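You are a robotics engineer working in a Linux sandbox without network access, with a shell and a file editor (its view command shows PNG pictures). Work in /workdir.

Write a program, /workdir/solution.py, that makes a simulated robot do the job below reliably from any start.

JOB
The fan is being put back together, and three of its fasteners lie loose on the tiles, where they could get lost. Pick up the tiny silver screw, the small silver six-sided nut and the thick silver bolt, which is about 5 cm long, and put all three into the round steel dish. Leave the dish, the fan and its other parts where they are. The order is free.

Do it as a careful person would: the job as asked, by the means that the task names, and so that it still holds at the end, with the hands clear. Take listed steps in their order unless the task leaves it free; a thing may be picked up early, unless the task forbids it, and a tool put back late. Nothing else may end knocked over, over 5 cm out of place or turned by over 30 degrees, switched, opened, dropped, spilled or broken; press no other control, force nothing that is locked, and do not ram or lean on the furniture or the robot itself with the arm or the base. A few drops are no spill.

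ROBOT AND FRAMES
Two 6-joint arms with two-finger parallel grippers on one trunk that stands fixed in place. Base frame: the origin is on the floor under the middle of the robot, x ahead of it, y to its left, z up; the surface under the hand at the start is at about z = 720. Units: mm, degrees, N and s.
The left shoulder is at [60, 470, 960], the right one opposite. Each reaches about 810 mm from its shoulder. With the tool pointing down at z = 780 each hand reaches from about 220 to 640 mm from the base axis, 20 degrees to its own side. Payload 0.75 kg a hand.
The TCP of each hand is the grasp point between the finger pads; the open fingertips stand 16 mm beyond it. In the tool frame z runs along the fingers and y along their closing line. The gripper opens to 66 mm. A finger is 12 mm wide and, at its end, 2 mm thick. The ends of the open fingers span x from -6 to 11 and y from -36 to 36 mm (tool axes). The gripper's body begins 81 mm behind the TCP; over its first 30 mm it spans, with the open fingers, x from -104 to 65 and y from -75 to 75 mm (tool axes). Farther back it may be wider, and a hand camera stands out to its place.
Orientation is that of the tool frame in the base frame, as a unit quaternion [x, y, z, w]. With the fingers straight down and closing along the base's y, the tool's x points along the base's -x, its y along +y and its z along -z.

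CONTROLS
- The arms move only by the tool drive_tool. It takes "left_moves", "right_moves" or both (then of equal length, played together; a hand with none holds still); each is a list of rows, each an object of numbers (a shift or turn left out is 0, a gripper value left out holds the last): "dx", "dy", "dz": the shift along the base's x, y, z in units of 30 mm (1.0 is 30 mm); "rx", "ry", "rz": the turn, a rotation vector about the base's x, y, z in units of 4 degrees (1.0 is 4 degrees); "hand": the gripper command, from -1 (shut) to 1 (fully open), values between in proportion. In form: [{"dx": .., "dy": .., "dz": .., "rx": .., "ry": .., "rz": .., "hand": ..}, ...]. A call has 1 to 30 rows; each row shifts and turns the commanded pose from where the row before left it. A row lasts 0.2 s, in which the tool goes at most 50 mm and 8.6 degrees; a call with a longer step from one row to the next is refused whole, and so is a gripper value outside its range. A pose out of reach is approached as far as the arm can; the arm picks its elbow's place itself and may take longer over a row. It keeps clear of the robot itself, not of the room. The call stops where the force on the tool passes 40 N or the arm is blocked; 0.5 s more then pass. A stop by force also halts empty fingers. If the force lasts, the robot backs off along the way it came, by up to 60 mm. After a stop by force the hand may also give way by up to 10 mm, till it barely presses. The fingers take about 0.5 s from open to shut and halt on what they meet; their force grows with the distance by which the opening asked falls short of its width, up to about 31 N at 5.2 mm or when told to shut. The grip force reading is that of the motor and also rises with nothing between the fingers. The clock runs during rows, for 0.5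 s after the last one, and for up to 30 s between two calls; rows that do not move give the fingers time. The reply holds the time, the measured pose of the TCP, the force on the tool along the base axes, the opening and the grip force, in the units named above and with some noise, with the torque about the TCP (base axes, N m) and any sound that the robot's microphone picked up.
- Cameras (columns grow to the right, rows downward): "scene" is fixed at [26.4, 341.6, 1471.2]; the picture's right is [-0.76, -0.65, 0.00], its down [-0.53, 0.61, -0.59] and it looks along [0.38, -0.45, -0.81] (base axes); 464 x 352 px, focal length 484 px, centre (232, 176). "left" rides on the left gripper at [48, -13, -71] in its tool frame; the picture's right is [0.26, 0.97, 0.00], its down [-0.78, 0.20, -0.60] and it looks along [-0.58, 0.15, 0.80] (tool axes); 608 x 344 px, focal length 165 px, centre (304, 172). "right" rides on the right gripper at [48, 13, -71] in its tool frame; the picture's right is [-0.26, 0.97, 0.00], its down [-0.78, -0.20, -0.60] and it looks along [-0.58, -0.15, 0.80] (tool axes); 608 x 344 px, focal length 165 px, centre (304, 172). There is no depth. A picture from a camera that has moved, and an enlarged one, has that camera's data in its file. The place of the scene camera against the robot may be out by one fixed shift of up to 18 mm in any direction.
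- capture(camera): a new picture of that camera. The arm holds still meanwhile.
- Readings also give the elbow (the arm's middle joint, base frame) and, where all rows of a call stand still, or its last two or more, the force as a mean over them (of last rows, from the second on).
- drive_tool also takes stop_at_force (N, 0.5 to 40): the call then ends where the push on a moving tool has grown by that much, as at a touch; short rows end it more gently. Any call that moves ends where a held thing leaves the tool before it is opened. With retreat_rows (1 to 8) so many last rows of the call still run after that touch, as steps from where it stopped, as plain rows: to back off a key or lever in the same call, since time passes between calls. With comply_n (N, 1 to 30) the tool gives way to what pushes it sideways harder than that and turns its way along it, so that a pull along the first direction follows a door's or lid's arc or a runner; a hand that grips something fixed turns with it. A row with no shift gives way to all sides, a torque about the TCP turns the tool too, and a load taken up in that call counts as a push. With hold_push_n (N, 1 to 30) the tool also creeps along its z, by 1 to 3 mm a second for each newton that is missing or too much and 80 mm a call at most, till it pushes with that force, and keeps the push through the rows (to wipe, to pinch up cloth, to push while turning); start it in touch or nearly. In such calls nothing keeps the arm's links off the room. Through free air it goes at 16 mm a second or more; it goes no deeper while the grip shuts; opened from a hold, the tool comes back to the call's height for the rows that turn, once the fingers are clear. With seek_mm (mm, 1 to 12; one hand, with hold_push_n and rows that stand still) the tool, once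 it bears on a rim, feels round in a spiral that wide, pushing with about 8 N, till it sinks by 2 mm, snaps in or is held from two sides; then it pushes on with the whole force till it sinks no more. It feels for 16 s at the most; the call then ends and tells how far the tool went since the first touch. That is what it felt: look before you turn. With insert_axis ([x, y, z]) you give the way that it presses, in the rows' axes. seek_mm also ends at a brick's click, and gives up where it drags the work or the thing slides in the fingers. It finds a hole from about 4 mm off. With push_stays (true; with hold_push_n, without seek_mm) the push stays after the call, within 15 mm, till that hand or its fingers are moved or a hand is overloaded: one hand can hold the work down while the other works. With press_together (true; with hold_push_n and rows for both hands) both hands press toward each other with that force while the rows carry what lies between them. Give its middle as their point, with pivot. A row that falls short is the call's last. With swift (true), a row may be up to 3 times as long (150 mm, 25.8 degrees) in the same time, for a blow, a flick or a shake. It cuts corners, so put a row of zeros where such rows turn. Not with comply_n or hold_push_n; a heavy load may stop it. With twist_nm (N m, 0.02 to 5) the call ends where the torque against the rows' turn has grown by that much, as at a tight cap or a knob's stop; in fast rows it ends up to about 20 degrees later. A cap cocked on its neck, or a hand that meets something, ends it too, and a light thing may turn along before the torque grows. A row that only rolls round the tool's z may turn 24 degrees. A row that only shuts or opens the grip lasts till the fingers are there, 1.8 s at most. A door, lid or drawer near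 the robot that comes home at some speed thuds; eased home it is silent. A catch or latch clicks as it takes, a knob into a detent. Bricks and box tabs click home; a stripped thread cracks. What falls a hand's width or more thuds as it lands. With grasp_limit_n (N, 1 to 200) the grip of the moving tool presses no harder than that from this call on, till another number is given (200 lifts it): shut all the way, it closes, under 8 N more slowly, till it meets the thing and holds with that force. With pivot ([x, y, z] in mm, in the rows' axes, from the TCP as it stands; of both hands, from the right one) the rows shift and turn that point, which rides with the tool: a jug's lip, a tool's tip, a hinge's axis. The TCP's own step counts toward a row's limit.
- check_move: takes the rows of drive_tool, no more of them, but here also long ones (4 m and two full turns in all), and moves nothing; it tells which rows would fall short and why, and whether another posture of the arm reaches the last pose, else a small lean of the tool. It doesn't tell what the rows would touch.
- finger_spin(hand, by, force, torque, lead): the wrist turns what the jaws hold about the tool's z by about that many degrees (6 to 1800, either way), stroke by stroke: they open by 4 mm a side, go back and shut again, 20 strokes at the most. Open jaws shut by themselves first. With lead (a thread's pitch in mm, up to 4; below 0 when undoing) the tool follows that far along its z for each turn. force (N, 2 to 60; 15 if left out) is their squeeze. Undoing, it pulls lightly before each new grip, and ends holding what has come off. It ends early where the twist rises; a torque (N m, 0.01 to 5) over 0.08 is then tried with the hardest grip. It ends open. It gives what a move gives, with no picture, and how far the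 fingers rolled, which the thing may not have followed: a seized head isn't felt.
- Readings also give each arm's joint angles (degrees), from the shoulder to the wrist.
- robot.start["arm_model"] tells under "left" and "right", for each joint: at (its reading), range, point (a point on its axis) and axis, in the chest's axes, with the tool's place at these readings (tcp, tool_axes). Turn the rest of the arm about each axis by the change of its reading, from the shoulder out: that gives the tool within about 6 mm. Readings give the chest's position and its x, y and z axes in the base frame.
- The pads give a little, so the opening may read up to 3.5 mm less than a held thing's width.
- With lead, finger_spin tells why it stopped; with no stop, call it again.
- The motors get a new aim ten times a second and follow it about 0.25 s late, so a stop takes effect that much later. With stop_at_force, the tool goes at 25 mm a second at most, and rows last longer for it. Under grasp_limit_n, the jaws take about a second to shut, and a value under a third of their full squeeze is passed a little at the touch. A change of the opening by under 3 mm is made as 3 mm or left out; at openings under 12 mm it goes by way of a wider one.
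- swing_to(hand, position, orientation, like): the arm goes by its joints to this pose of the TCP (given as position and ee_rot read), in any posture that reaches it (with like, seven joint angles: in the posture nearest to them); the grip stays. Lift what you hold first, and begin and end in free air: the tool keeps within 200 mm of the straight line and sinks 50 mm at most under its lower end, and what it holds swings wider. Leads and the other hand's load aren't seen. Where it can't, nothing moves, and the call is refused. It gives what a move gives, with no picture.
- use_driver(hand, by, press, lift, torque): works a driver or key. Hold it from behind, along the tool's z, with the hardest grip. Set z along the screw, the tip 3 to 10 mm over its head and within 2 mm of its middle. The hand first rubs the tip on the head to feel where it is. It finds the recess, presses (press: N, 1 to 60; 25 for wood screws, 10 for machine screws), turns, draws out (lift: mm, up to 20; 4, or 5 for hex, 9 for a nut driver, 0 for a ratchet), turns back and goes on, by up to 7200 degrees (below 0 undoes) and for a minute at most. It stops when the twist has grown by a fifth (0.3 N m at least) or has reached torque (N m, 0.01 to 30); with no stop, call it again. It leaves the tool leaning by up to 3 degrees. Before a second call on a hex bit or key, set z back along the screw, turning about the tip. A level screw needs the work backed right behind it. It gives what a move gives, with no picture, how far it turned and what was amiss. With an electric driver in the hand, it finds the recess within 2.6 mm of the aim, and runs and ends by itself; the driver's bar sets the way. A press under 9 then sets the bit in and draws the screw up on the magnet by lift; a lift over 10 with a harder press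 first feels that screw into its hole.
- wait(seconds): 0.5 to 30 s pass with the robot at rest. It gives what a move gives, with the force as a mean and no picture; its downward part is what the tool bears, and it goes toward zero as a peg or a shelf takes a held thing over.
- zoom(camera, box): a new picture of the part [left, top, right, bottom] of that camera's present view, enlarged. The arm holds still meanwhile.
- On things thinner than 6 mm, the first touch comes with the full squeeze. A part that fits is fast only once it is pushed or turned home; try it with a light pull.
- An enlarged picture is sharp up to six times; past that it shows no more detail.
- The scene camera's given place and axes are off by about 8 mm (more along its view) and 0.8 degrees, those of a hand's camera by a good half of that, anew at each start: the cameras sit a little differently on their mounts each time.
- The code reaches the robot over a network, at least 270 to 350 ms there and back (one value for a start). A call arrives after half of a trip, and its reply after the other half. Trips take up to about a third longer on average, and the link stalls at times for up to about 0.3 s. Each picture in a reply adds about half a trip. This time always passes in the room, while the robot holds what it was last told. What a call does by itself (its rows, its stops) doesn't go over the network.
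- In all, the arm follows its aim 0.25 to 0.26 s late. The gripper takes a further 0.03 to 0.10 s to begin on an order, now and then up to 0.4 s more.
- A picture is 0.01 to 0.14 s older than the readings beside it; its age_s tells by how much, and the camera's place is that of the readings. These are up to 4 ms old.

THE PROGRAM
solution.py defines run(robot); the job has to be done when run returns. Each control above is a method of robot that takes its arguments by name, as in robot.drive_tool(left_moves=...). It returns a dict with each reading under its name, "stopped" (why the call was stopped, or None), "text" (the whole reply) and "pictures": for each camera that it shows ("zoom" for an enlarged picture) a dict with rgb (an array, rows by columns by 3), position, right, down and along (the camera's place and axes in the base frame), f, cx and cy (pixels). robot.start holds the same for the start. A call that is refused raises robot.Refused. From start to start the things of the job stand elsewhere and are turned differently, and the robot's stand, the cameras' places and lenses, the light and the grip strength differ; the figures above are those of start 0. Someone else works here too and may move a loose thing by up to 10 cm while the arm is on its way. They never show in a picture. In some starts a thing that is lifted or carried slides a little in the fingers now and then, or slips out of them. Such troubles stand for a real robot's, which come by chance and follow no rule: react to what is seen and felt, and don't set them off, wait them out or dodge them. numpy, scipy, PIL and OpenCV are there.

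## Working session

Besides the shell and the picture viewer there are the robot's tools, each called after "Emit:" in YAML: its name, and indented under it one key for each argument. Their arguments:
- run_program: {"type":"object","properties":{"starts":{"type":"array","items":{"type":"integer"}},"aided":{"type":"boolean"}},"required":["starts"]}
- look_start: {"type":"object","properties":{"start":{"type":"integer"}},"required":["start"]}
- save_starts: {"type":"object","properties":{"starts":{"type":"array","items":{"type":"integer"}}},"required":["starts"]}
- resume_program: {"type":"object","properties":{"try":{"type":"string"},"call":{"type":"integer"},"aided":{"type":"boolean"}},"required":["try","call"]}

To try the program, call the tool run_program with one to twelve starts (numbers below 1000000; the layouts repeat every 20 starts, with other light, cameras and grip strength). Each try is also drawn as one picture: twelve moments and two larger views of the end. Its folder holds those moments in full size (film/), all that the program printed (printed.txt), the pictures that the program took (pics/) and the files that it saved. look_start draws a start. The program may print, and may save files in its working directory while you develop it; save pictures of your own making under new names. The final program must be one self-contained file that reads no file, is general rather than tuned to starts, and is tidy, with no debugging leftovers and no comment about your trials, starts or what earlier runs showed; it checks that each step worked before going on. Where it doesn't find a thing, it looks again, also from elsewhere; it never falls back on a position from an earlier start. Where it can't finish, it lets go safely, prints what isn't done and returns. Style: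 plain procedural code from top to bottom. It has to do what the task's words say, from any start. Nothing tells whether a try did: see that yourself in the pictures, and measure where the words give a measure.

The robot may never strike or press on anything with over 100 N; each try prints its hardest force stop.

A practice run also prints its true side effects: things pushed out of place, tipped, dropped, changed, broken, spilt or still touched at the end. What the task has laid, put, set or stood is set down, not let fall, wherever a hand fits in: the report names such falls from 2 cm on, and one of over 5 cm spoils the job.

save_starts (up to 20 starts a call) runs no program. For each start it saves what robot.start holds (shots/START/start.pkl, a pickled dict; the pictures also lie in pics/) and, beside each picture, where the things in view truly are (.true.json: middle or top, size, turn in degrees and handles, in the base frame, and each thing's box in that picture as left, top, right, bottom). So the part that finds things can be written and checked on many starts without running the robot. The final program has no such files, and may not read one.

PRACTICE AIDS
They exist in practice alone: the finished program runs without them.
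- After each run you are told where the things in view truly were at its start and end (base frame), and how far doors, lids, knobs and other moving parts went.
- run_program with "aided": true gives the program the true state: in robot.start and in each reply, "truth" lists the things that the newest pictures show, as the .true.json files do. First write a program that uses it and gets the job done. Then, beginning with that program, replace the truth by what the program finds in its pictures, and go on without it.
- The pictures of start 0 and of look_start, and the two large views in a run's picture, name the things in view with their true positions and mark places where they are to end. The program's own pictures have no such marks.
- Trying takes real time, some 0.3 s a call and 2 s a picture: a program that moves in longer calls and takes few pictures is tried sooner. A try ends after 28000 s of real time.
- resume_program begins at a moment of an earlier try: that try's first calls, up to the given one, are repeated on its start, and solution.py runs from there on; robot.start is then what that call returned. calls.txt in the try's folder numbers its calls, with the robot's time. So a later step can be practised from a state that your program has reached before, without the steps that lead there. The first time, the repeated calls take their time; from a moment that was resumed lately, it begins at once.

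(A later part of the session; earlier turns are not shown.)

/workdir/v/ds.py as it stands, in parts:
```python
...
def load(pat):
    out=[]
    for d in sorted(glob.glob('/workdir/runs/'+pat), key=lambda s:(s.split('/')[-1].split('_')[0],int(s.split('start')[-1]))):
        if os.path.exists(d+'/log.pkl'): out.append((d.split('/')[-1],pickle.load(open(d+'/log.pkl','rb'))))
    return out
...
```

```bash
cd /workdir && grep -v "set_gap\|find_specks\|-> {}\|spot_dish" runs/026_start335/trace.txt | cut -c1-150 | awk '/> confirm/{c++} c==1' | sed -n 1,50p; cat > v/dm.py <<'E'
import sys,glob,pickle,numpy as np
for f in sorted(glob.glob('/workdir/runs/%s*/log.pkl'%sys.argv[1])):
    P=[e for e in pickle.load(open(f,'rb')) if e['tag']=='pic']
    print(f.split('/')[3],[(b['n'],'/'.join(b['stack'][-1:]),int(np.linalg.norm(a['T']['dish']-b['T']['dish'])),int(b['T']['dish'][2])) for a,b in zip(P,P[1:]) if np.linalg.norm(a['T']['dish']-b['T']['dish'])>1.5])
E
python3 v/dm.py 026
```

```text
160 242.3 > confirm (left, nut)
160 242.3   plan_grasp (left, nut) -> [-96.  25.   0.]  
161 254.6   travel (left, [385.2 109.9 830.  -96.   25.    0. ]) -> None  
163 256.0   find_fasteners (pic, [385.2 109.9], 720.00, None, False) -> {nut:0.65@[389.1 111.9]/6}  
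164 256.0   match_dish (pic, [355.1  37.4], 120) -> (0.71, [360.3  38.2])  
164 256.0   plan_grasp (left, nut) -> [-95.7  25.    0. ]  
164 256.0 confirm  -> [-95.7  25.    0. ]  [1.0s]
164 256.0 > hover (left, nut, [-95.7  25.    0. ])
165 261.1   approach (left, [389.1 111.9 815.  -95.7  25.    0. ]) -> None err [-1.  -0.8  9.4  0.4 -0.2 -3.3] 
166 261.1   match_dish (pic, [360.3  38.2], 120) -> (0.66, [359.6  37.4])  
167 261.1   find_fasteners (pic, [389.1 111.9], 720.00, nut, False) -> {nut:0.71@[389.1 113.7]/4}  
167 261.1   miss (left, nut) -> [2.6 0.7]  
168 265.9   approach (left, [389.1 113.7 780.  -95.7  25.    0. ]) -> None err [ 0.3  0.6  0.2  0.3 -0.1 -3.3] 
169 265.9   match_dish (pic, [359.6  37.4], 120) -> (0.47, [360.3  41.2])  
170 265.9   find_fasteners (pic, [389.1 113.7], 720.00, nut, False) -> {nut:0.68@[388.7 117.4]/3, screw:0.63@[411.4 151.1]/197}  
170 265.9   miss (left, nut) -> [3.1 1.1]  
171 270.9   approach (left, [388.7 117.4 740.  -95.7  25.    0. ]) -> None err [ 8.3  5.3  9.8  0.4  0.4 -2.4] 
172 270.9   match_dish (pic, [360.3  41.2], 120) -> (0.26, [362.6   8.9])  
173 270.9   find_fasteners (pic, [388.7 117.4], 720.00, nut, False) -> {nut:0.61@[388.7 119.2]/-3, screw:0.80@[412.4 154.7]/172}  
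173 270.9   miss (left, nut) -> [4.3 8. ]  
174 276.3   approach (left, [388.7 119.2 740.  -95.7  25.    0. ]) -> None err [-7.6 -2.5 -9.2  0.5 -0.1 -3.2] 
175 276.3   match_dish (pic, [360.3  41.2], 120) -> (0.18, [326.6  49.4])  
176 276.3   find_fasteners (pic, [388.7 119.2], 720.00, nut, False) -> {nut:0.55@[388.7 120.5]/4, screw:0.89@[411.7 155.7]/182}  
176 276.3   miss (left, nut) -> [4.5 7.2]  
177 281.9   approach (left, [388.7 120.5 740.  -95.7  25.    0. ]) -> None err [-1.3 -2.2 -0.6  0.4 -0.1 -3.4] 
178 281.9   match_dish (pic, [360.3  41.2], 120) -> (0.20, [355.1 -18.1])  
179 281.9   find_fasteners (pic, [388.7 120.5], 720.00, nut, False) -> {nut:0.50@[387.4 120.9]/2, screw:0.93@[411.4 155.2]/180}  
179 281.9   miss (left, nut) -> [2.6 0.2]  
179 281.9 > pinch (left, nut, [-95.7  25.    0. ])
179 281.9   > touch_down (left, 720.00)
180 284.8     z aim 717.5 [389.3 119.7 752.8] F [-5.9  5.7  6. ] gap 28.1
181 285.8     z aim 715.0 [388.9 119.9 749.4] F [-6.6  6.4  5.6] gap 28.1
182 286.9     z aim 712.5 [388.8 119.7 746.7] F [-7.3  6.3  6. ] gap 28.1
183 288.0     z aim 710.0 [388.6 119.9 743.5] F [-9.   7.5  7.4] gap 28.1
184 289.0     z aim 707.5 [389.  119.6 743.1] F [-8.3  8.1  8.8] gap 27.6
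185 290.2     z aim 705.0 [389.3 119.2 743. ] F [-13.   11.6  13.6] gap 27.1
186 291.2     z aim 702.5 [389.7 119.  742.8] F [-16.7  16.   19.7] gap 26.7
187 292.3     z aim 709.3 [389.3 119.1 743.1] F [-9.3  9.6  9. ] gap 27.1
188 293.4     z aim 710.8 [389.3 119.  743.1] F [-6.4  7.8  7. ] gap 27.4
188 293.4   touch_down  -> 724.56  
189 293.4   find_fasteners (pic, [387.4 120.9], 724.56, nut, False) -> {nut:0.29@[387.2 127.1]/0, screw:0.89@[409.7 159.4]/172}  
189 293.4   miss (left, nut) -> [10.   1.8]  
190 298.4   approach (left, [387.2 127.1 744.6 -95.7  25.    0. ]) -> None err [ 0.9 -0.6  0.4  0.8 -0.2 -3.6] 
190 298.4   > touch_down (left, 720.00)
191 299.8     z aim 717.1 [388.4 128.7 751.2] F [-7.6  6.2  5.7] gap 28.1
192 300.9     z aim 714.6 [388.2 128.6 748. ] F [-8.7  7.8  6.4] gap 28.1
193 301.9     z aim 712.1 [388.4 128.2 746.4] F [-7.6  6.3  6.5] gap 28.1
194 303.0     z aim 709.6 [388.2 128.4 743.6] F [-8.3  7.4  6.6] gap 28.1
195 304.1     z aim 707.1 [388.7 128.1 743.2] F [-9.7  9.1 10.9] gap 27.6
196 305.1     z aim 704.6 [389.  128.4 742.8] F [-13.5  12.2  14.6] gap 27.1
026_start335 [(172, 'hover', 4, 741), (175, 'hover', 10, 741)]
```

```bash
cd /workdir && echo "nut nut nut screw" > v/drag.flag
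```

```text
(no output)
```

Emit:
run_program:
  starts: [355,351,358,343,340,353,349,352]
  aided: true

```text
start 355: the program ran to its end; ended at 335 s after 253 calls; force stops 0; side effects: parts dish was pushed out of place; picture: runs/027_start355/film.png
truly, at the start (base frame, mm): steel parts dish middle [320.0, 4.0, 741.0], turned -112.0 degrees; pivot nut middle [382.0, 127.0, 723.0], turned -25.0 degrees; pivot bolt middle [363.0, -150.0, 725.0], turned -90.0 degrees; speed knob middle [576.0, 50.0, 737.0], turned -50.0 degrees; cross-head screwdriver middle [725.0, -144.0, 733.0], turned 93.0 degrees; front guard middle [793.0, 129.0, 930.0], turned 18.0 degrees; mains cord middle [700.0, -180.0, 731.0]
truly, at the end (base frame, mm): plate screw middle [281.0, 76.0, 737.0], turned -80.0 degrees; steel parts dish middle [306.0, 73.0, 741.0], turned -116.0 degrees; pivot nut middle [331.0, 79.0, 737.0], turned -58.0 degrees; pivot bolt middle [300.0, 23.0, 740.0], turned 65.0 degrees
truly, parts that move: fan rotor turns from 0 (shut) to 360 (open) degrees: 0 at the start, 0 to 0 on the way, 0 at the end
STAGED nut dist 93 bearing 35 dish [306.  73. 741.]
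The nut is in the dish.
The screw is in the dish.
The bolt is in the dish.

start 351: the program ran to its end; ended at 278 s after 215 calls; force stops 0; side effects: parts dish was pushed out of place; picture: runs/027_start351/film.png
truly, at the start (base frame, mm): steel parts dish middle [315.0, -27.0, 741.0], turned 76.0 degrees; pivot nut middle [354.0, 141.0, 723.0], turned -3.0 degrees; pivot bolt middle [363.0, -150.0, 725.0], turned -90.0 degrees; speed knob middle [576.0, 50.0, 737.0], turned -50.0 degrees; front guard middle [793.0, 129.0, 930.0], turned 18.0 degrees
truly, at the end (base frame, mm): plate screw middle [326.0, 46.0, 737.0], turned -94.0 degrees; steel parts dish middle [353.0, 42.0, 741.0], turned 72.0 degrees; pivot nut middle [370.0, 55.0, 737.0], turned 62.0 degrees; pivot bolt middle [345.0, 1.0, 740.0], turned 77.0 degrees
truly, parts that move: fan rotor turns from 0 (shut) to 360 (open) degrees: 0 at the start, 0 to 0 on the way, 0 at the end
STAGED nut dist 99 bearing 89 dish [352.  42. 741.]
The nut is in the dish.
The screw is in the dish.
The bolt is in the dish.

start 358: the program ran to its end; ended at 1124 s after 845 calls; force stops 0; side effects: parts dish was pushed out of place; picture: runs/027_start358/film.png
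truly, at the start (base frame, mm): plate screw middle [405.0, 160.0, 722.0], turned -90.0 degrees; steel parts dish middle [382.0, -3.0, 741.0], turned 113.0 degrees; pivot nut middle [458.0, 163.0, 723.0], turned -127.0 degrees; pivot bolt middle [363.0, -150.0, 725.0], turned -90.0 degrees; speed knob middle [576.0, 50.0, 737.0], turned -50.0 degrees; cross-head screwdriver middle [725.0, -144.0, 733.0], turned 93.0 degrees; mains cord middle [700.0, -180.0, 731.0]
truly, at the end (base frame, mm): plate screw middle [400.0, 47.0, 737.0], turned -110.0 degrees; steel parts dish middle [422.0, 70.0, 741.0], turned 109.0 degrees; pivot nut middle [435.0, 89.0, 737.0], turned -39.0 degrees; pivot bolt middle [434.0, 50.0, 740.0], turned -47.0 degrees
truly, parts that move: fan rotor turns from 0 (shut) to 360 (open) degrees: 0 at the start, 0 to 0 on the way, 0 at the end
STAGED nut dist 84 bearing 65 dish [422.  87. 741.]
the fingers missed the screw
the dish is out of the right hand's reach
the dish is out of the right hand's reach
the dish is out of the right hand's reach
the dish is out of the right hand's reach
the dish is out of the right hand's reach
the dish is out of the right hand's reach
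The nut is in the dish.
The screw is in the dish.
The bolt is in the dish.

start 343: the program ran to its end; ended at 1740 s after 1387 calls; force stops 0; side effects: parts dish was pushed out of place; picture: runs/027_start343/film.png
truly, at the start (base frame, mm): steel parts dish middle [317.0, -15.0, 741.0], turned -10.0 degrees; pivot nut middle [451.0, 186.0, 723.0], turned 98.0 degrees; pivot bolt middle [363.0, -150.0, 725.0], turned -90.0 degrees; speed knob middle [576.0, 50.0, 737.0], turned -50.0 degrees
truly, at the end (base frame, mm): steel parts dish middle [408.0, 93.0, 741.0], turned -11.0 degrees; pivot nut middle [424.0, 96.0, 737.0], turned 179.0 degrees; pivot bolt middle [393.0, 63.0, 740.0], turned -33.0 degrees
truly, parts that move: fan rotor turns from 0 (shut) to 360 (open) degrees: 0 at the start, 0 to 0 on the way, 0 at the end
STAGED nut dist 102 bearing 65 dish [408.  93. 741.]
the screw has moved
the screw is not where it was seen
the screw is not where it was seen
the screw is not where it was seen
the screw is not where it was seen
the screw is not where it was seen
the screw is not where it was seen
the screw is not where it was seen
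the screw is not where it was seen
The nut is in the dish.
Not done: the screw isn't seen in the dish.
The bolt is in the dish.

start 340: the program ran to its end; ended at 2096 s after 1623 calls; force stops 0; side effects: parts dish was pushed out of place; picture: runs/027_start340/film.png
truly, at the start (base frame, mm): steel parts dish middle [381.0, 12.0, 741.0], turned -136.0 degrees; pivot nut middle [376.0, 225.0, 723.0], turned -20.0 degrees; pivot bolt middle [413.0, -150.0, 725.0], turned -90.0 degrees
truly, at the end (base frame, mm): plate screw middle [334.0, 137.0, 736.0], turned -77.0 degrees; steel parts dish middle [353.0, 138.0, 741.0], turned -157.0 degrees; pivot nut middle [368.0, 149.0, 737.0], turned 58.0 degrees; pivot bolt middle [317.0, -137.0, 726.0], turned -40.0 degrees
truly, parts that move: fan rotor turns from 0 (shut) to 360 (open) degrees: 0 at the start, 0 to 0 on the way, 0 at the end
STAGED nut dist 90 bearing 75 dish [353. 138. 741.]
the dish has come in the way
the dish is out of the right hand's reach
the dish is out of the right hand's reach
the dish is out of the right hand's reach
the dish is out of the right hand's reach
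the dish is out of the right hand's reach
the dish is out of the right hand's reach
the dish is out of the right hand's reach
the dish is out of the right hand's reach
the dish is out of the right hand's reach
the dish is out of the right hand's reach
the dish is out of the right hand's reach
the dish is out of the right hand's reach
the dish is out of the right hand's reach
the dish is out of the right hand's reach
the bolt went out of sight
the dish is out of the right hand's reach
The nut is in the dish.
The screw is in the dish.
Not done: the bolt isn't seen in the dish.

start 353: the program ran to its end; ended at 2087 s after 1651 calls; force stops 0; side effects: parts dish was pushed out of place; picture: runs/027_start353/film.png
truly, at the start (base frame, mm): steel parts dish middle [314.0, 15.0, 741.0], turned -148.0 degrees; pivot nut middle [314.0, 265.0, 723.0], turned -73.0 degrees; pivot bolt middle [363.0, -150.0, 725.0], turned -90.0 degrees; speed knob middle [576.0, 50.0, 737.0], turned -50.0 degrees; front guard middle [793.0, 129.0, 930.0], turned 18.0 degrees
truly, at the end (base frame, mm): plate screw middle [269.0, 194.0, 737.0], turned -82.0 degrees; steel parts dish middle [289.0, 182.0, 741.0], turned 166.0 degrees; pivot nut middle [321.0, 194.0, 737.0], turned 9.0 degrees; pivot bolt middle [281.0, -264.0, 726.0], turned 147.0 degrees
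truly, parts that move: fan rotor turns from 0 (shut) to 360 (open) degrees: 0 at the start, 0 to 0 on the way, 0 at the end
STAGED nut dist 87 bearing 73 dish [289. 182. 741.]
the dish has come in the way
the dish is out of the right hand's reach
the dish is out of the right hand's reach
the dish is out of the right hand's reach
the dish is out of the right hand's reach
the dish is out of the right hand's reach
the dish is out of the right hand's reach
the dish is out of the right hand's reach
the dish is out of the right hand's reach
the dish is out of the right hand's reach
the dish is out of the right hand's reach
the dish is out of the right hand's reach
the dish is out of the right hand's reach
the dish is out of the right hand's reach
the dish is out of the right hand's reach
the dish is out of the right hand's reach
the dish is out of the right hand's reach
The nut is in the dish.
The screw is in the dish.
Not done: the bolt isn't seen in the dish.

start 349: the program ran to its end; ended at 4150 s after 3426 calls; force stops 4, the hardest at 49 N; side effects: parts dish was pushed out of place; picture: runs/027_start349/film.png
truly, at the start (base frame, mm): steel parts dish middle [377.0, 45.0, 741.0], turned 123.0 degrees; pivot nut middle [435.0, 260.0, 723.0], turned 129.0 degrees; pivot bolt middle [363.0, -100.0, 725.0], turned -90.0 degrees; speed knob middle [576.0, 100.0, 737.0], turned -50.0 degrees; front guard middle [793.0, 179.0, 930.0], turned 18.0 degrees; fan rotor middle [815.0, 178.0, 899.0], turned to 0.0 degrees (shut 0.0, open 360.0)
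truly, at the end (base frame, mm): steel parts dish middle [430.0, 181.0, 741.0], turned 119.0 degrees; pivot nut middle [453.0, 202.0, 737.0], turned 55.0 degrees; pivot bolt middle [251.0, -216.0, 726.0], turned 162.0 degrees; speed knob middle [576.0, 100.0, 737.0], turned -50.0 degrees
truly, parts that move: fan rotor turns from 0 (shut) to 360 (open) degrees: 0 at the start, 0 to 0 on the way, 0 at the end; swivel neck turns from -40 (shut) to 40 (open) degrees: -24.6 at the start, -24.6 to -24.6 on the way, -24.6 at the end
STAGED nut dist 79 bearing 86 dish [430. 181. 741.]
the screw is not where it was seen
the screw is not where it was seen
the right arm did not get there: stopped in row 6 (right hand): the force on the tool passed its limit at 41 N (the readings are from after the stop); the commanded pose is now the measured one
the screw is not where it was seen
the right arm did not get there: stopped in row 11 (right hand): the force on the tool passed its limit at 43 N (the readings are from after the stop); the commanded pose is now the measured one
the screw is not where it was seen
the screw is not where it was seen
the screw is not where it was seen
the dish is out of the right hand's reach
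the dish is out of the right hand's reach
the dish is out of the right hand's reach
the dish is out of the right hand's reach
the dish is out of the right hand's reach
the dish is out of the right hand's reach
the dish is out of the right hand's reach
the dish is out of the right hand's reach
the screw is not where it was seen
the screw is not where it was seen
the screw is not where it was seen
the right arm did not get there: stopped in row 6 (right hand): the force on the tool passed its limit at 42 N (the readings are from after the stop); the commanded pose is now the measured one
the screw is not where it was seen
the right arm did not get there: stopped in row 6 (right hand): the force on the tool passed its limit at 49 N (the readings are from after the stop); the commanded pose is now the measured one
the screw is not where it was seen
the screw is not where it was seen
the dish is out of the right hand's reach
the dish is out of the right hand's reach
the dish is out of the right hand's reach
the dish is out of the right hand's reach
the dish is out of the right hand's reach
the dish is out of the right hand's reach
the right arm did not get there: out of reach
the dish is out of the right hand's reach
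The nut is in the dish.
Not done: the screw isn't seen in the dish.
Not done: the bolt isn't seen in the dish.

start 352: the program crashed; ended at 31 s after 10 calls; force stops 0; side effects: none; picture: runs/027_start352/film.png
truly, at the start (base frame, mm): steel parts dish middle [324.0, -28.0, 741.0], turned 31.0 degrees; pivot nut middle [518.0, 153.0, 723.0], turned -79.0 degrees; pivot bolt middle [363.0, -200.0, 725.0], turned -90.0 degrees; speed knob middle [576.0, 0.0, 737.0], turned -50.0 degrees; cross-head screwdriver middle [725.0, -194.0, 733.0], turned 93.0 degrees
truly, at the end (base frame, mm): plate screw middle [405.0, 110.0, 722.0], turned -90.0 degrees; steel parts dish middle [326.0, -121.0, 741.0], turned 27.0 degrees; pivot nut middle [518.0, 153.0, 723.0], turned -79.0 degrees; pivot bolt middle [363.0, -200.0, 725.0], turned -90.0 degrees; speed knob middle [576.0, 0.0, 737.0], turned -50.0 degrees; fan rotor middle [815.0, 78.0, 899.0], turned to 0.0 degrees (shut 0.0, open 360.0); front guard middle [793.0, 79.0, 930.0], turned 18.0 degrees; fan plug middle [856.0, -58.0, 729.0], turned -19.0 degrees
truly, parts that move: fan rotor turns from 0 (shut) to 360 (open) degrees: 0 at the start, 0 to 0 on the way, 0 at the end; swivel neck turns from -40 (shut) to 40 (open) degrees: -24.6 at the start, -24.6 to -24.6 on the way, -24.6 at the end
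Traceback (most recent call last):
  File "/workdir/dev.py", line 62, in run
    p=Proxy(robot); prepare(p); say('truth',show(S['truth']))
                    ~~~~~~~^^^
  File "/workdir/dev.py", line 105, in prepare
    m.drive(rig,hand,[rig.aim[hand]+np.r_[0.8*err*way,0,0,0,0]],4.0)
    ~~~~~~~^^^^^^^^^^^^^^^^^^^^^^^^^^^^^^^^^^^^^^^^^^^^^^^^^^^^^^^^^
  File "/workdir/main.py", line 413, in drive
    play(rig, hand, rows)
    ~~~~^^^^^^^^^^^^^^^^^
  File "/workdir/main.py", line 397, in play
    raise RuntimeError(f"the {hand} arm did not get there: {rig.now['stopped'] or 'out of reach'}")
RuntimeError: the left arm did not get there: out of reach
```

```bash
cd /workdir; rm -f v/drag.flag; ls v/*.flag 2>/dev/null; wc -l main.py; sed -n 1,300p main.py
```

```text
877 main.py
"""Put the loose screw, nut and bolt into the round steel dish.

The hand cameras search the tiles. Each fastener is approached in stages with a look at every
stage, pinched with the fingertips on the tiles, carried low and set down on the dish's floor.
A look into the dish confirms it. A step that fails raises RuntimeError and is tried anew.

Lengths are in mm. The "tips" are the point between the ends of the fingers. A "pose" is the place
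of the tips followed by yaw, lean and roll in degrees. A "thing" is a fastener as seen in a picture:
its score, its place ("at") and its angle in radians.
"""
import itertools
from types import SimpleNamespace

import cv2
import numpy as np
from numpy.linalg import norm
from scipy.signal import fftconvolve
from scipy.spatial.transform import Rotation

HANDS = {"left": 1, "right": -1}
KINDS = ("nut", "screw", "bolt")
TRIES = 8                                   # for each fastener in each of two rounds

# The room and the robot
TABLE_Z = 720.0
WORK_X, WORK_Y = (215.0, 660.0), 540.0      # the part of the tiles that the arms can work on
FREE_X, FREE_Y = 570.0, 440.0               # beyond these the hand keeps its bulk back
EASY_REACH, FULL_REACH = 560.0, 585.0       # from the shoulder to the wrist
WRIST_BACK, FINGER_END, PAD_X, FULL_GAP = 200.0, 16.0, 2.5, 66.0
SEARCH_HEIGHT, LOOK_HEIGHT, MID_HEIGHT, LOW_HEIGHT, CARRY_HEIGHT = 220.0, 110.0, 60.0, 20.0, 78.0

# The dish and the fasteners
RIM_RADIUS, RIM_HEIGHT, FLOOR_RADIUS, FLOOR_HEIGHT = 73.0, 41.0, 62.5, 14.0
CLEAR_RADIUS = 100.0                        # nearer to the dish's middle, the overhanging rim is in the way
HALF_LENGTH = {"nut": 0.0, "screw": 4.0, "bolt": 17.0}      # outlines, as rods with round ends
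RADIUS = {"nut": 7.5, "screw": 3.5, "bolt": 7.0}
OPENING = {"nut": 28.0, "screw": 22.0, "bolt": 22.0}
HELD_GAP = {"nut": (3.0, 16.5), "screw": (0.8, 8.5), "bolt": (3.5, 16.5)}
TOLERANCE = {"nut": (2.5, 3.5), "screw": (2.0, 3.0), "bolt": (4.0, 3.0)}    # along and across the pads

# The pictures
FINE, MEDIUM, COARSE = 0.26, 0.42, 0.55     # mm per pixel
GRID = 0.5                                  # mm per cell of a roughness map
GLARE = 215                                 # brighter pixels show a lamp's reflection
MIN_SCORE = {"nut": 0.37, "screw": 0.62, "bolt": 0.45}      # worth a closer look
SURE_SCORE = {"nut": 0.40, "screw": 0.80, "bolt": 0.52}     # beyond doubt
ROD_PARTS = {                               # boxes (from, to along the axis; from, to across): on it, and round it
    "screw": ([(2.5, 6.5, -2.5, 2.5), (-2, 2.5, -1.5, 1.5), (-6, -2, -1.5, 1.5)],
              [(-7, 0, 4, 8), (-7, 0, -8, -4), (0, 8, 5.5, 9), (0, 8, -9, -5.5),
               (9, 13, -4, 4), (-13, -9, -4, 4)]),
    "bolt": ([(start, start + 11, -3.5, 3.5) for start in (-22, -11, 0, 11)],
             [(-16, 0, 6, 10), (-16, 0, -10, -6), (0, 16, 6, 10), (0, 16, -10, -6),
              (26, 30, -4, 4), (-30, -26, -4, 4)]),
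}


# ---------------------------------------------------------------- geometry

def heading(angle):
    return np.array([np.cos(angle), np.sin(angle)])


def shoulder(hand):
    return np.array([60.0, 470.0 * HANDS[hand], 960.0])


def nearest_hand(at):
    return min(HANDS, key=lambda hand: norm(at - shoulder(hand)[:2]))


def attitude(yaw=0.0, lean=0.0, roll=0.0):
    """Tool axes, fingers down: turned by yaw, with the fingers pointing ahead by lean and sideways by roll."""
    return Rotation.from_euler("ZYX", [yaw, -lean, roll], degrees=True).as_matrix() @ np.diag([-1.0, 1.0, -1.0])


def tips_offset(axes):
    """From the TCP to the tips: the spot that grips best, at the height of the fingers' lowest edge."""
    slope = axes[2, 0]
    offset = axes @ [PAD_X - 6 * slope, 0, FINGER_END]
    offset[2] = (axes @ [PAD_X - 5 * np.sign(slope), 0, FINGER_END])[2]
    return offset


def tool_frame(pose):
    axes = attitude(*pose[3:])
    return pose[:3] - tips_offset(axes), axes


def at_height(pose, z):
    return np.r_[pose[:2], z, pose[3:]]


def arm_stretch(hand, pose):
    tcp, axes = tool_frame(pose)
    return norm(tcp - WRIST_BACK * axes[:, 2] - shoulder(hand))


def finger_section(side, gap, up):
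    """Corners of a finger's cross-section, so far up from its end, in tool axes."""
    near, far, thick = PAD_X + 5 + 0.24 * up, PAD_X - 5 - 0.18 * up, 2 + 0.31 * up
    corners = ((near, thick), (near, 0), (far, 0), (far, thick))
    return np.array([[x, side * (gap / 2 + y), FINGER_END - up] for x, y in corners])


def hand_points(gap):
    """Points on the fingers and on the undersides of the gripper's body and the camera, in tool axes."""
    fingers = [finger_section(side, gap, up) for side in (-1, 1) for up in range(0, 70, 4)]
    body = [[x, y, -81] for x in np.linspace(-104, 65, 8) for y in np.linspace(-75, 75, 7)]
    camera = [[65, y, -58] for y in (-35, 0, 35)]
    return np.vstack(fingers + [body, camera])


def distance_to_thing(points, kind, thing):
    """Distance over the tiles from points to a fastener's outline."""
    apart, axis = points[..., :2] - thing["at"], heading(thing["angle"])
    along = np.clip(apart @ axis, -HALF_LENGTH[kind], HALF_LENGTH[kind])
    return norm(apart - along[..., None] * axis, axis=-1) - RADIUS[kind]


# ---------------------------------------------------------------- maps made from a picture

def blur(image, sigma):
    return cv2.GaussianBlur(image, (0, 0), sigma)


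def shrink(mask, cells):
    return cv2.erode(mask, cv2.getStructuringElement(cv2.MORPH_ELLIPSE, (2 * cells + 1,) * 2))


def peak(score):
    cell = np.unravel_index(score.argmax(), score.shape)
    return float(score[cell]), np.array(cell)


def project(pic, points):
    ray = np.asarray(points, float) - pic["position"]
    depth = np.maximum(ray @ pic["along"], 2.0)
    return np.stack([pic["cx"] + pic["f"] * (ray @ pic["right"]) / depth,
                     pic["cy"] + pic["f"] * (ray @ pic["down"]) / depth], -1)


def mm_per_pixel(pic, point):
    return max((np.asarray(point) - pic["position"]) @ pic["along"], 20.0) / pic["f"]


def cell_place(cell, count, middle, half):
    """Where a cell lies of a square map, count cells wide, that reaches half to each side of middle."""
    return middle - half + (np.asarray(cell) + 0.5) * 2 * half / count


def map_places(count, middle, half):
    return cell_place(np.dstack(np.indices((count, count))), count, middle, half)


def top_view(pic, middle, half, z, step):
    """The level plane at z round middle as a map (rows x, columns y): log brightness, and what no finger hides."""
    places = map_places(int(round(2 * half / step)), middle, half)
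    pixels = project(pic, np.dstack([places, np.full(places.shape[:2], z)])).astype(np.float32) - 0.5
    free = np.ones(pic["rgb"].shape[:2], np.uint8)
    for side in (-1, 1):
        corners = pic["tcp"] + np.vstack([finger_section(side, pic["gap"], up) for up in (0, 65)]) @ pic["axes"].T
        cv2.fillConvexPoly(free, cv2.convexHull(project(pic, corners).astype(np.int32)), 0)
    grey = np.log(pic["rgb"].mean(2, dtype=np.float32) + 25)
    return (cv2.remap(grey, pixels, None, cv2.INTER_LINEAR, borderMode=cv2.BORDER_REPLICATE),
            cv2.remap(free, pixels, None, cv2.INTER_NEAREST))


def edge_field(grey, seen):
    """Edge directions as doubled angles in complex numbers, of length near 1 for any clear edge."""
    gx, gy = np.gradient(blur(grey, 1.1))
    slope = (gx + 1j * gy) * shrink(seen, 3)
    noise = np.median(np.abs(slope[slope != 0])) if slope.any() else 1.0
    return slope * slope / (np.abs(slope) ** 2 + (3 * noise) ** 2)


def ring_sum(field, radius, width, turns=2):
    """For every cell, the share of a circle round it that runs along an edge (turns=0: the plain mean on it)."""
    size = int(radius + 3 * width)
    x, y = np.mgrid[-size:size + 1, -size:size + 1]
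    weight = np.exp(-0.5 * ((np.hypot(x, y) - radius) / width) ** 2)
    return fftconvolve(field, weight * np.exp(-1j * turns * np.arctan2(y, x)) / weight.sum(), "same").real.clip(0)


def roughness(pic, middle, half, z, window, edge_share, low, high):
    """A map from 0 to 1 of the contrast in the weakest direction, and where it is valid.

    It is high on threads and facets, and low on tiles, their joints and the edges of shadows.
    """
    step = max(0.2, 0.8 * mm_per_pixel(pic, [*middle, z]))
    grey, seen = top_view(pic, middle, half, z, step)
    gx, gy = np.gradient(blur(grey, 1.0))
    xx, xy, yy = (blur(product, window / step) for product in (gx * gx, gx * gy, gy * gy))
    mean, spread = (xx + yy) / 2, np.hypot((xx - yy) / 2, xy)
    weak = np.sqrt(np.maximum(mean - spread, 0)) - edge_share * np.sqrt(mean + spread)
    size = (int(round(2 * half / GRID)),) * 2
    rough = np.clip((cv2.resize(weak, size, interpolation=cv2.INTER_AREA) - low) / (high - low), 0, 1)
    return rough, cv2.resize(shrink(seen, int(2.0 / step)), size, interpolation=cv2.INTER_NEAREST) > 0


# ---------------------------------------------------------------- finding things in a picture

def fit_mount(pic):
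    """How well the fingers' outline can be laid on the picture, and the camera's shift (tool axes) that does it."""
    grey = blur(np.log(pic["rgb"].mean(2, dtype=np.float32) + 10), 1.0)
    share = np.linspace(0.1, 0.9, 12)[:, None]
    lines = []
    for side in (-1, 1):
        end, above = finger_section(side, pic["gap"], 0), finger_section(side, pic["gap"], 12)
        lines += [a + share * (b - a) for a, b in ((above[0], end[0]), (end[1], end[2]), (end[2], above[2]))]
    lines = pic["tcp"] + np.array(lines) @ pic["axes"].T
    way = project(pic, lines[:, -1]) - project(pic, lines[:, 0])
    outward = np.c_[way[:, 1], -way[:, 0]] * (np.repeat([1, -1], 3) / norm(way, axis=1))[:, None]
    shift = np.zeros(3)
    for step, count in ((1.0, 17), (0.25, 6)):
        ticks = np.arange(-count, count + 1) * step
        shifts = shift + np.stack(np.meshgrid(ticks, ticks, ticks), -1).reshape(-1, 3)
        outline = project(pic, lines - (shifts @ pic["axes"].T)[:, None, None])
        contrast = 0
        for sign in (1, -1):
            u, v = np.moveaxis((outline + sign * (1 + 3 * step) * outward[:, None]).astype(int), -1, 0)
            contrast = contrast + sign * grey[v.clip(0, grey.shape[0] - 1), u.clip(0, grey.shape[1] - 1)]
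        score = np.tanh(contrast).mean((1, 2))
        shift = shifts[score.argmax()]
    return score.max(), shift


def match_dish(pic, middle, radius):
    """The best score and place, within radius of middle, for the circles of the dish's rim and floor."""
    step, half = 1.5, radius + 90
    rim_view, floor_view = (top_view(pic, middle, half, TABLE_Z + z, step) for z in (RIM_HEIGHT, FLOOR_HEIGHT))
    rim, floor = edge_field(*rim_view), edge_field(*floor_view)
    rim_shown, floor_shown = (ring_sum(view[1].astype(float), size / step, 1.0, 0).clip(0.65)
                              for view, size in ((rim_view, RIM_RADIUS), (floor_view, FLOOR_RADIUS)))
    near = norm(map_places(len(rim), middle, half) - middle, axis=2) < radius
    fits = []
    for growth in np.arange(-0.06, 0.1, 0.03):
        on_rim = ring_sum(rim, RIM_RADIUS * (1 + growth) / step, 1.0) / rim_shown
        on_floor = ring_sum(floor, FLOOR_RADIUS * (1 + 0.8 * growth) / step, 1.3) / floor_shown
        fits.append(peak(np.sqrt(on_rim * cv2.dilate(on_floor, np.ones((7, 7)))) * near))
    score, cell = max(fits, key=lambda fit: fit[0])
    return score, cell_place(cell, len(rim), middle, half)


def match_ring(pic, middle, half, table):
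    """The best plain ring like the nut's top face, with the angle across its flats; small rings are other things."""
    z = table + 6.5
    step = max(0.22, 0.6 * mm_per_pixel(pic, [*middle, z]))
    field = edge_field(*top_view(pic, middle, half, z, step))
    fits = []
    for scale in (0.72, 0.81, 0.89, 0.97, 1.05):
        hole, face, chamfer = (radius * scale / step for radius in (3.95, 5.15, 6.35))
        fits.append((*peak(np.sqrt(ring_sum(field, hole, 1.0) * ring_sum(field, chamfer, 1.0))
                           - 0.6 * ring_sum(field, face, 0.7)), scale))
    score, cell, scale = max(fits, key=lambda fit: fit[0])
    at = cell_place(cell, len(field), middle, half)
    distance = norm(map_places(len(field), middle, half) - at, axis=2)
    sides = field[(distance > 6.9) & (distance < 10)]
    angle = np.angle((np.abs(sides) * np.exp(3j * np.angle(sides))).sum()) / 6
    return {"score": score, "at": at, "angle": angle, "small": scale < 0.93}


def upright_edges(angle, sight, step):
    """The edge field of the nut standing on a flat, with its faces along angle, as seen from the direction sight."""
    hexagon = 7.3 * np.array([[*(np.cos(turn) * heading(angle)), np.sin(turn)] for turn in np.arange(7) * np.pi / 3])
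    depth = np.r_[2.9 * heading(angle + np.pi / 2), 0]
    flats = [np.array([a - depth, b - depth, b + depth, a + depth]) for a, b in zip(hexagon, hexagon[1:])]
    size, edges = int(14 / step), 0
    for face in [hexagon[:6] - depth, hexagon[:6] + depth, *flats]:
        if face.mean(0) @ sight > 0:
            corners = size + (face[:, :2] - face[:, 2:] * sight[:2] / sight[2]) / step
            mask = cv2.fillConvexPoly(np.zeros((2 * size + 1,) * 2), corners[:, ::-1].round().astype(np.int32), 1)
            gx, gy = np.gradient(blur(mask, 1.0))
            edges = edges + (gx + 1j * gy) ** 2
    return edges


def match_upright(pic, middle, half, table):
    """The best outline of the nut standing on a flat: its ends and its sides must both fit, and not run on as lines."""
    z = table + 6.5
    step = max(0.3, 0.6 * mm_per_pixel(pic, [*middle, z]))
    field = edge_field(*top_view(pic, middle, half, z, step))
    inner = norm(map_places(len(field), middle, half) - middle, axis=2) < half - 14
    fits = []
    for angle in np.radians(np.arange(0, 180, 10)):
        kernel = upright_edges(angle, pic["position"] - [*middle, z], step)[::-1, ::-1].conj()
        score = inner
        for way in (angle, angle + np.pi / 2):
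            part = kernel * ((kernel * np.exp(2j * way)).real < 0)
            fit = fftconvolve(field, part / np.abs(part).sum(), "same").real.clip(0)
            beyond = sum(np.roll(fit, np.round(side / step * heading(way)).astype(int), (0, 1)) for side in (-14, 14))
            score = score * np.sqrt((fit - 0.4 * beyond).clip(0))
        fits.append((*peak(score), angle))
    score, cell, angle = max(fits, key=lambda fit: fit[0])
    return {"score": score, "at": cell_place(cell, len(field), middle, half), "angle": angle, "upright": True}


def is_green(pic, at, z):
    pixels = project(pic, [[*(at + 5.15 * heading(turn)), z] for turn in np.arange(12) * np.pi / 6])
    colour = np.log(cv2.remap(pic["rgb"], pixels[None].astype(np.float32), None, cv2.INTER_NEAREST)[0].mean(0) + 25)
    return colour[1] - colour[2] > 0.4
```

```bash
cd /workdir; sed -n 300,600p main.py
```

```text
    return colour[1] - colour[2] > 0.4


def box_means(summed, boxes, margin):
    """From a summed-area table with a margin: for every inner cell, the mean over each box round it."""
    count = len(summed) - 1 - 2 * margin
    means = []
    for top, bottom, left, right in np.round(margin + np.array(boxes) / GRID).astype(int):
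        strip = summed[bottom:bottom + count] - summed[top:top + count]
        means.append((strip[:, right:right + count] - strip[:, left:left + count]) / ((bottom - top) * (right - left)))
    return np.array(means)


def match_rod(kind, pic, middle, half, table, taken):
    """The best screw (head toward its angle) or bolt: rough in all its parts, with calm ground on all sides."""
    texture = (table + 3.5, 0.9, 0.0, 0.009, 0.024) if kind == "screw" else (table + 6.0, 0.6, 0.2, 0.003, 0.010)
    rough, valid = roughness(pic, middle, half, *texture)
    rough[~valid] = 0.4
    for other, thing in taken.items():
        rough[distance_to_thing(map_places(len(rough), middle, half), other, thing) < 2.5] = 0.1
    margin, centre = int(31 / GRID), (len(rough) - 1) / 2
    ticks = np.arange(-margin, len(rough) + margin) - centre
    best = {"score": -9.0, "angle": 0.0}
    for offsets in (np.arange(24) * (15 if kind == "screw" else 7.5), np.arange(-8, 9, 2)):
        for angle in best["angle"] + np.radians(offsets):
            cells = ((ticks[:, None] + 1j * ticks) * np.exp(1j * angle) + centre * (1 + 1j)).astype(np.complex64)
            summed = cv2.integral(cv2.remap(rough, cells.imag, cells.real, cv2.INTER_LINEAR, borderValue=0.4))
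            body, around = (box_means(summed, boxes, margin) for boxes in ROD_PARTS[kind])
            score, cell = peak((body.mean(0) + body.min(0) - around.mean(0) - around.max(0)) / 2)
            if score > best["score"]:
                cell = cells[tuple(cell + margin)]
                at = cell_place([cell.real, cell.imag], len(rough), middle, half)
                best = {"score": score, "at": at, "angle": angle}
    return best


def find_fasteners(pic, middle, table, expected, upright):
    """The fasteners that a close picture shows round middle; a weaker match will do for the expected kind."""
    needed = {kind: score * (0.7 if kind == expected else 1.0) for kind, score in MIN_SCORE.items()}
    nut = match_ring(pic, middle, 50, table)
    if upright and expected in (None, "nut"):
        nut = max(nut, match_upright(pic, middle, 44, table), key=lambda thing: thing["score"])
    bolt = match_rod("bolt", pic, middle, 50, table, {})
    found = {kind: thing for kind, thing in (("nut", nut), ("bolt", bolt)) if thing["score"] > needed[kind]}
    if len(found) == 2 and distance_to_thing(nut["at"], "bolt", bolt) < 1:
        del found["nut" if nut["score"] < bolt["score"] else "bolt"]
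    screw = match_rod("screw", pic, middle, 50, table, found)
    if screw["score"] > needed["screw"]:
        found["screw"] = screw
    if expected != "nut" and (nut.get("small") or is_green(pic, nut["at"], table + 6.5)):
        found.pop("nut", None)
    return found


def find_specks(pic, middle, half, table):
    """Places of small rough spots on calm ground, the clearest first."""
    rough, valid = roughness(pic, middle, half, table + 4, 0.9, 0.0, 0.009, 0.022)
    score = blur(rough * valid, 2.0 / GRID) - 1.6 * cv2.blur(rough * valid, (int(50 / GRID),) * 2)
    specks = []
    while len(specks) < 24 and score.max() > 0.22:
        cell = peak(score)[1]
        specks.append(cell_place(cell, len(score), middle, half))
        cv2.circle(score, (int(cell[1]), int(cell[0])), int(18 / GRID), -1.0, -1)
    return specks


def keep_best(known, found):
    for kind, thing in found.items():
        if kind not in known or thing["score"] > known[kind]["score"]:
            known[kind] = thing


def is_sure(known, kind):
    return kind in known and known[kind]["score"] > SURE_SCORE[kind]


# ---------------------------------------------------------------- moving

def measured_frame(rig, hand):
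    return np.array(rig.now[hand + "_position"]), Rotation.from_quat(rig.now[hand + "_ee_rot"]).as_matrix()


def measured_pose(rig, hand):
    tcp, axes = measured_frame(rig, hand)
    yaw, pitch, roll = Rotation.from_matrix(axes @ attitude()).as_euler("ZYX", degrees=True)
    return np.r_[tcp + tips_offset(axes), yaw, -pitch, roll]


def upward_force(rig, hand):
    return rig.now[hand + "_ft_force"][2]


def play(rig, hand, rows):
    for first in range(0, len(rows), 30):
        rig.now = rig.robot.drive_tool(**{hand + "_moves": rows[first:first + 30]})
        if rig.now["stopped"] or "out of reach" in rig.now["text"]:
            rig.aim[hand] = measured_pose(rig, hand)
            raise RuntimeError(f"the {hand} arm did not get there: {rig.now['stopped'] or 'out of reach'}")


def drive(rig, hand, poses, step=40.0, rest=2):
    """Lead the hand through the poses in rows of at most step, with so many rows of rest at each pose."""
    rows = []
    for pose in poses:
        change = pose - rig.aim[hand]
        count = int(max(norm(change[:3]) / step, np.abs(change[3:]).sum() / 7)) + 1
        frames = [tool_frame(rig.aim[hand] + change * row / count) for row in range(count + 1)]
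        for (tcp, axes), (next_tcp, next_axes) in zip(frames, frames[1:]):
            turn = Rotation.from_matrix(next_axes @ axes.T).as_rotvec(degrees=True)
            values = np.r_[(next_tcp - tcp) / 30, turn / 4].tolist()
            rows.append(dict(zip(("dx", "dy", "dz", "rx", "ry", "rz"), values)))
        rows += [{}] * rest
        rig.aim[hand] = pose
    play(rig, hand, rows)


def set_gap(rig, hand, gap):
    if abs(rig.now[hand + "_finger_gap"] - gap) > 1.5:
        play(rig, hand, [{"hand": float(2 * gap / FULL_GAP - 1)}, {}])


def shift_height(rig, hand, change, step=15.0):
    drive(rig, hand, [at_height(rig.aim[hand], rig.aim[hand][2] + change)], step, rest=0)


def raised(rig, pose, z):
    """The pose at height z; from the foot of the dish it also draws out from under the rim."""
    if rig.dish is not None and FLOOR_RADIUS - 10 < (radius := norm(pose[:2] - rig.dish)) < CLEAR_RADIUS:
        return np.r_[rig.dish + (pose[:2] - rig.dish) * CLEAR_RADIUS / radius, z, pose[3:]]
    return at_height(pose, z)


def rise(rig, hand, height):
    if rig.aim[hand][2] < TABLE_Z + height:
        drive(rig, hand, [raised(rig, rig.aim[hand], TABLE_Z + height)], step=15.0, rest=0)


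def park(rig, hand):
    pose = np.array([310.0, 340.0 * HANDS[hand], TABLE_Z + SEARCH_HEIGHT + 30, 0, 0, 0])
    if not np.allclose(rig.aim[hand], pose):
        rise(rig, hand, LOOK_HEIGHT)
        drive(rig, hand, [pose])


def travel(rig, hand, pose):
    """Take the other hand out of the way, then go to a pose high over the tiles."""
    park(rig, "left" if hand == "right" else "right")
    rise(rig, hand, LOOK_HEIGHT)
    drive(rig, hand, [pose])


def approach(rig, hand, pose):
    """Go to a pose by a small loop that is always the same, so that the arm's lag repeats and can be allowed for."""
    aim = pose - rig.lag[hand]
    outward = (aim[:2] - shoulder(hand)[:2]) / norm(aim[:2] - shoulder(hand)[:2])
    sideways = np.array([-outward[1], outward[0]])
    above = raised(rig, aim, aim[2] + 18)
    aside = above + np.r_[np.copysign(5, sideways @ (aim[:2] - rig.dish)) * sideways - 8 * outward, 0, 0, 0, 0]
    clear = [raised(rig, rig.aim[hand], above[2])] if rig.aim[hand][2] < above[2] else []
    drive(rig, hand, clear + [aside, above, aim], step=20.0)
    rig.lag[hand] = np.r_[(measured_pose(rig, hand) - aim)[:3], 0, 0, 0]


def touch_down(rig, hand, floor):
    """Lower the hand in short steps till it stalls near the height floor, and take the pressure off again.

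    Returns the height of the fingers' lowest edge.
    """
    shift_height(rig, hand, min(floor + 13 - measured_pose(rig, hand)[2], -2.5), step=8.0)
    height, pressed, in_air = measured_pose(rig, hand)[2], 0.0, [upward_force(rig, hand)]
    while pressed < (1.0 if upward_force(rig, hand) > np.median(in_air) + 10 else 4.5):
        if height < floor - 15:
            raise RuntimeError("the fingers met no surface")
        shift_height(rig, hand, -2.5)
        sunk = height - measured_pose(rig, hand)[2]
        height, pressed = height - sunk, pressed + 2.5 - sunk if sunk < 1.6 else 0.0
        if not pressed:
            in_air.append(upward_force(rig, hand))
    shift_height(rig, hand, pressed)
    for _ in range(4):      # fingertips that bear on the tiles would stick as they shut, and shove the hand aside
        if upward_force(rig, hand) > np.median(in_air) + 2.5 and measured_pose(rig, hand)[2] < height + 0.4:
            shift_height(rig, hand, 1.5)
    tcp, axes = measured_frame(rig, hand)
    return (tcp + hand_points(rig.now[hand + "_finger_gap"]) @ axes.T)[:, 2].min()


# ---------------------------------------------------------------- looking

def take_picture(rig, hand, box=None):
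    """A hand camera's picture, enlarged to box if given, with the hand's state and the camera's corrected place."""
    reply = rig.robot.capture(camera=hand) if box is None else rig.robot.zoom(camera=hand, box=box)
    pic = {key: np.asarray(value) for key, value in reply["pictures"][hand if box is None else "zoom"].items()}
    tcp, axes = measured_frame(rig, hand)
    pic.update(tcp=tcp, axes=axes, gap=rig.now[hand + "_finger_gap"], position=pic["position"] + axes @ rig.mount[hand])
    return pic


def look_at(rig, hand, point, resolution):
    """An enlarged picture round a point, at about so many mm per pixel."""
    start = rig.robot.start
    first = start["pictures"][hand]
    tcp, axes = measured_frame(rig, hand)
    turn = axes @ Rotation.from_quat(start[hand + "_ee_rot"]).as_matrix().T
    camera = dict(first, **{key: turn @ first[key] for key in ("right", "down", "along")})
    camera["position"] = tcp + turn @ np.subtract(first["position"], start[hand + "_position"]) + axes @ rig.mount[hand]
    whole = np.array(first["rgb"].shape[1::-1])
    size = whole * np.clip(resolution / mm_per_pixel(camera, point), 1 / 6, 1)
    corner = np.clip(project(camera, point) - size / 2, 0, whole - size)
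    return take_picture(rig, hand, np.r_[corner, corner + size].round().astype(int).tolist())


def search_stations(hand, shift=0.0):
    """Places that cover the tiles on the hand's side, each with the pose from which its camera sees that place."""
    for x, y in itertools.product((430.0 + shift, 300.0 + shift, 560.0 - shift), (110.0 - shift, 330.0 - shift)):
        lean = np.clip((x - 320) / 10, 0, 24)
        middle, ahead = np.array([x, y * HANDS[hand]]), 230 * np.tan(np.radians(lean)) - 15
        yield middle, np.r_[middle - (ahead, 0), TABLE_Z + SEARCH_HEIGHT, 0, lean, 0]


def dish_stations(dish):
    """Places round the foot of the dish, each with a hand and a pose from which its camera sees under the rim."""
    for bearing in (45, 90, 135, -45, -90, -135):
        middle = dish + (RIM_RADIUS + 10) * heading(np.radians(bearing))
        pose = np.r_[middle, TABLE_Z + LOOK_HEIGHT, np.clip(bearing - np.copysign(180, bearing), -100, 100), 15, 0]
        if arm_stretch(nearest_hand(middle), pose) < FULL_REACH:
            yield nearest_hand(middle), middle, pose


def calibrate(rig, hand):
    """Learn how the hand's camera sits on its mount from the outline of the open fingers against the tiles."""
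    set_gap(rig, hand, FULL_GAP)
    fits = []
    for _, pose in search_stations(hand):
        fits.append(fit_mount(take_picture(rig, hand, [216, 95, 392, 195])))
        if fits[-1][0] > 0.62:
            break
        travel(rig, hand, pose)
    rig.mount[hand] = max(fits, key=lambda fit: fit[0])[1]


def spot_dish(rig, hand, middle, radius):
    """Whether the dish is seen round middle. The farther from where it last was, the better the match has to be."""
    score, at = match_dish(take_picture(rig, hand), middle, radius)
    seen = score > np.interp(np.inf if rig.dish is None else norm(at - rig.dish), (25, 60, 130), (0.24, 0.4, 0.5))
    if seen:
        rig.dish = at
    return seen


def inspect(rig, hand, at, table=TABLE_Z, expected=None):
    return find_fasteners(look_at(rig, hand, [*at, table + 3], FINE), at, table, expected, rig.upright)


def inspect_specks(rig, hand, specks, table):
    found = {}
    for at in specks[:9]:
        if all(distance_to_thing(at, kind, thing) > 4 or thing["score"] < 0.6 for kind, thing in found.items()):
            keep_best(found, inspect(rig, hand, at, table))
    return found


def worth_a_look(rig, pic, at):
    """Whether a speck lies in reach on the tiles, is no part of the dish and has not come to nothing twice."""
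    if not (WORK_X[0] < at[0] < WORK_X[1] and abs(at[1]) < WORK_Y):
        return False
    if sum(norm(at - place) < 30 for place in rig.misses) >= 2:
        return False
    if rig.dish is not None:
        at_rim = at + (pic["position"][:2] - at) * RIM_HEIGHT / (pic["position"][2] - TABLE_Z)
        if norm(at_rim - rig.dish) < RIM_RADIUS + 3:
            return False
        if norm(at - rig.dish) < CLEAR_RADIUS:      # the tiles may be dark here, in the dish's shadow
            return norm(at - rig.dish) > FLOOR_RADIUS + 3
    tiles = np.percentile(pic["rgb"] * (pic["rgb"] < GLARE), 75)
    return np.median(top_view(pic, at, 20, TABLE_Z, 2.0)[0]) > np.log(0.45 * tiles + 25)


def search(rig, kind):
    """Go over the tiles, nearest to the latest work first, till the dish and this fastener have been seen.

    A doubtful match counts only when a whole round has shown no better one.
    """
    for shift in (0.0, 45.0):
        stations = [(hand, middle, pose) for hand in HANDS for middle, pose in search_stations(hand, shift)]
        if shift and rig.dish is not None:
            stations += dish_stations(rig.dish)
        for hand, middle, pose in sorted(stations, key=lambda station: norm((station[1] - rig.near) * (1.7, 1))):
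            if rig.dish is not None and is_sure(rig.things, kind):
                break
            travel(rig, hand, pose)
            set_gap(rig, hand, FULL_GAP)
            spot_dish(rig, hand, middle, 200)
            pic = look_at(rig, hand, [*middle, TABLE_Z], COARSE)
            specks = [at for at in find_specks(pic, middle, 170, TABLE_Z) if worth_a_look(rig, pic, at)]
            found = inspect_specks(rig, hand, specks, TABLE_Z)
            keep_best(rig.things, {other: thing for other, thing in found.items()
                                   if other not in rig.placed and worth_a_look(rig, pic, thing["at"])})
        if rig.dish is not None and kind in rig.things:
            return True
    return False
```

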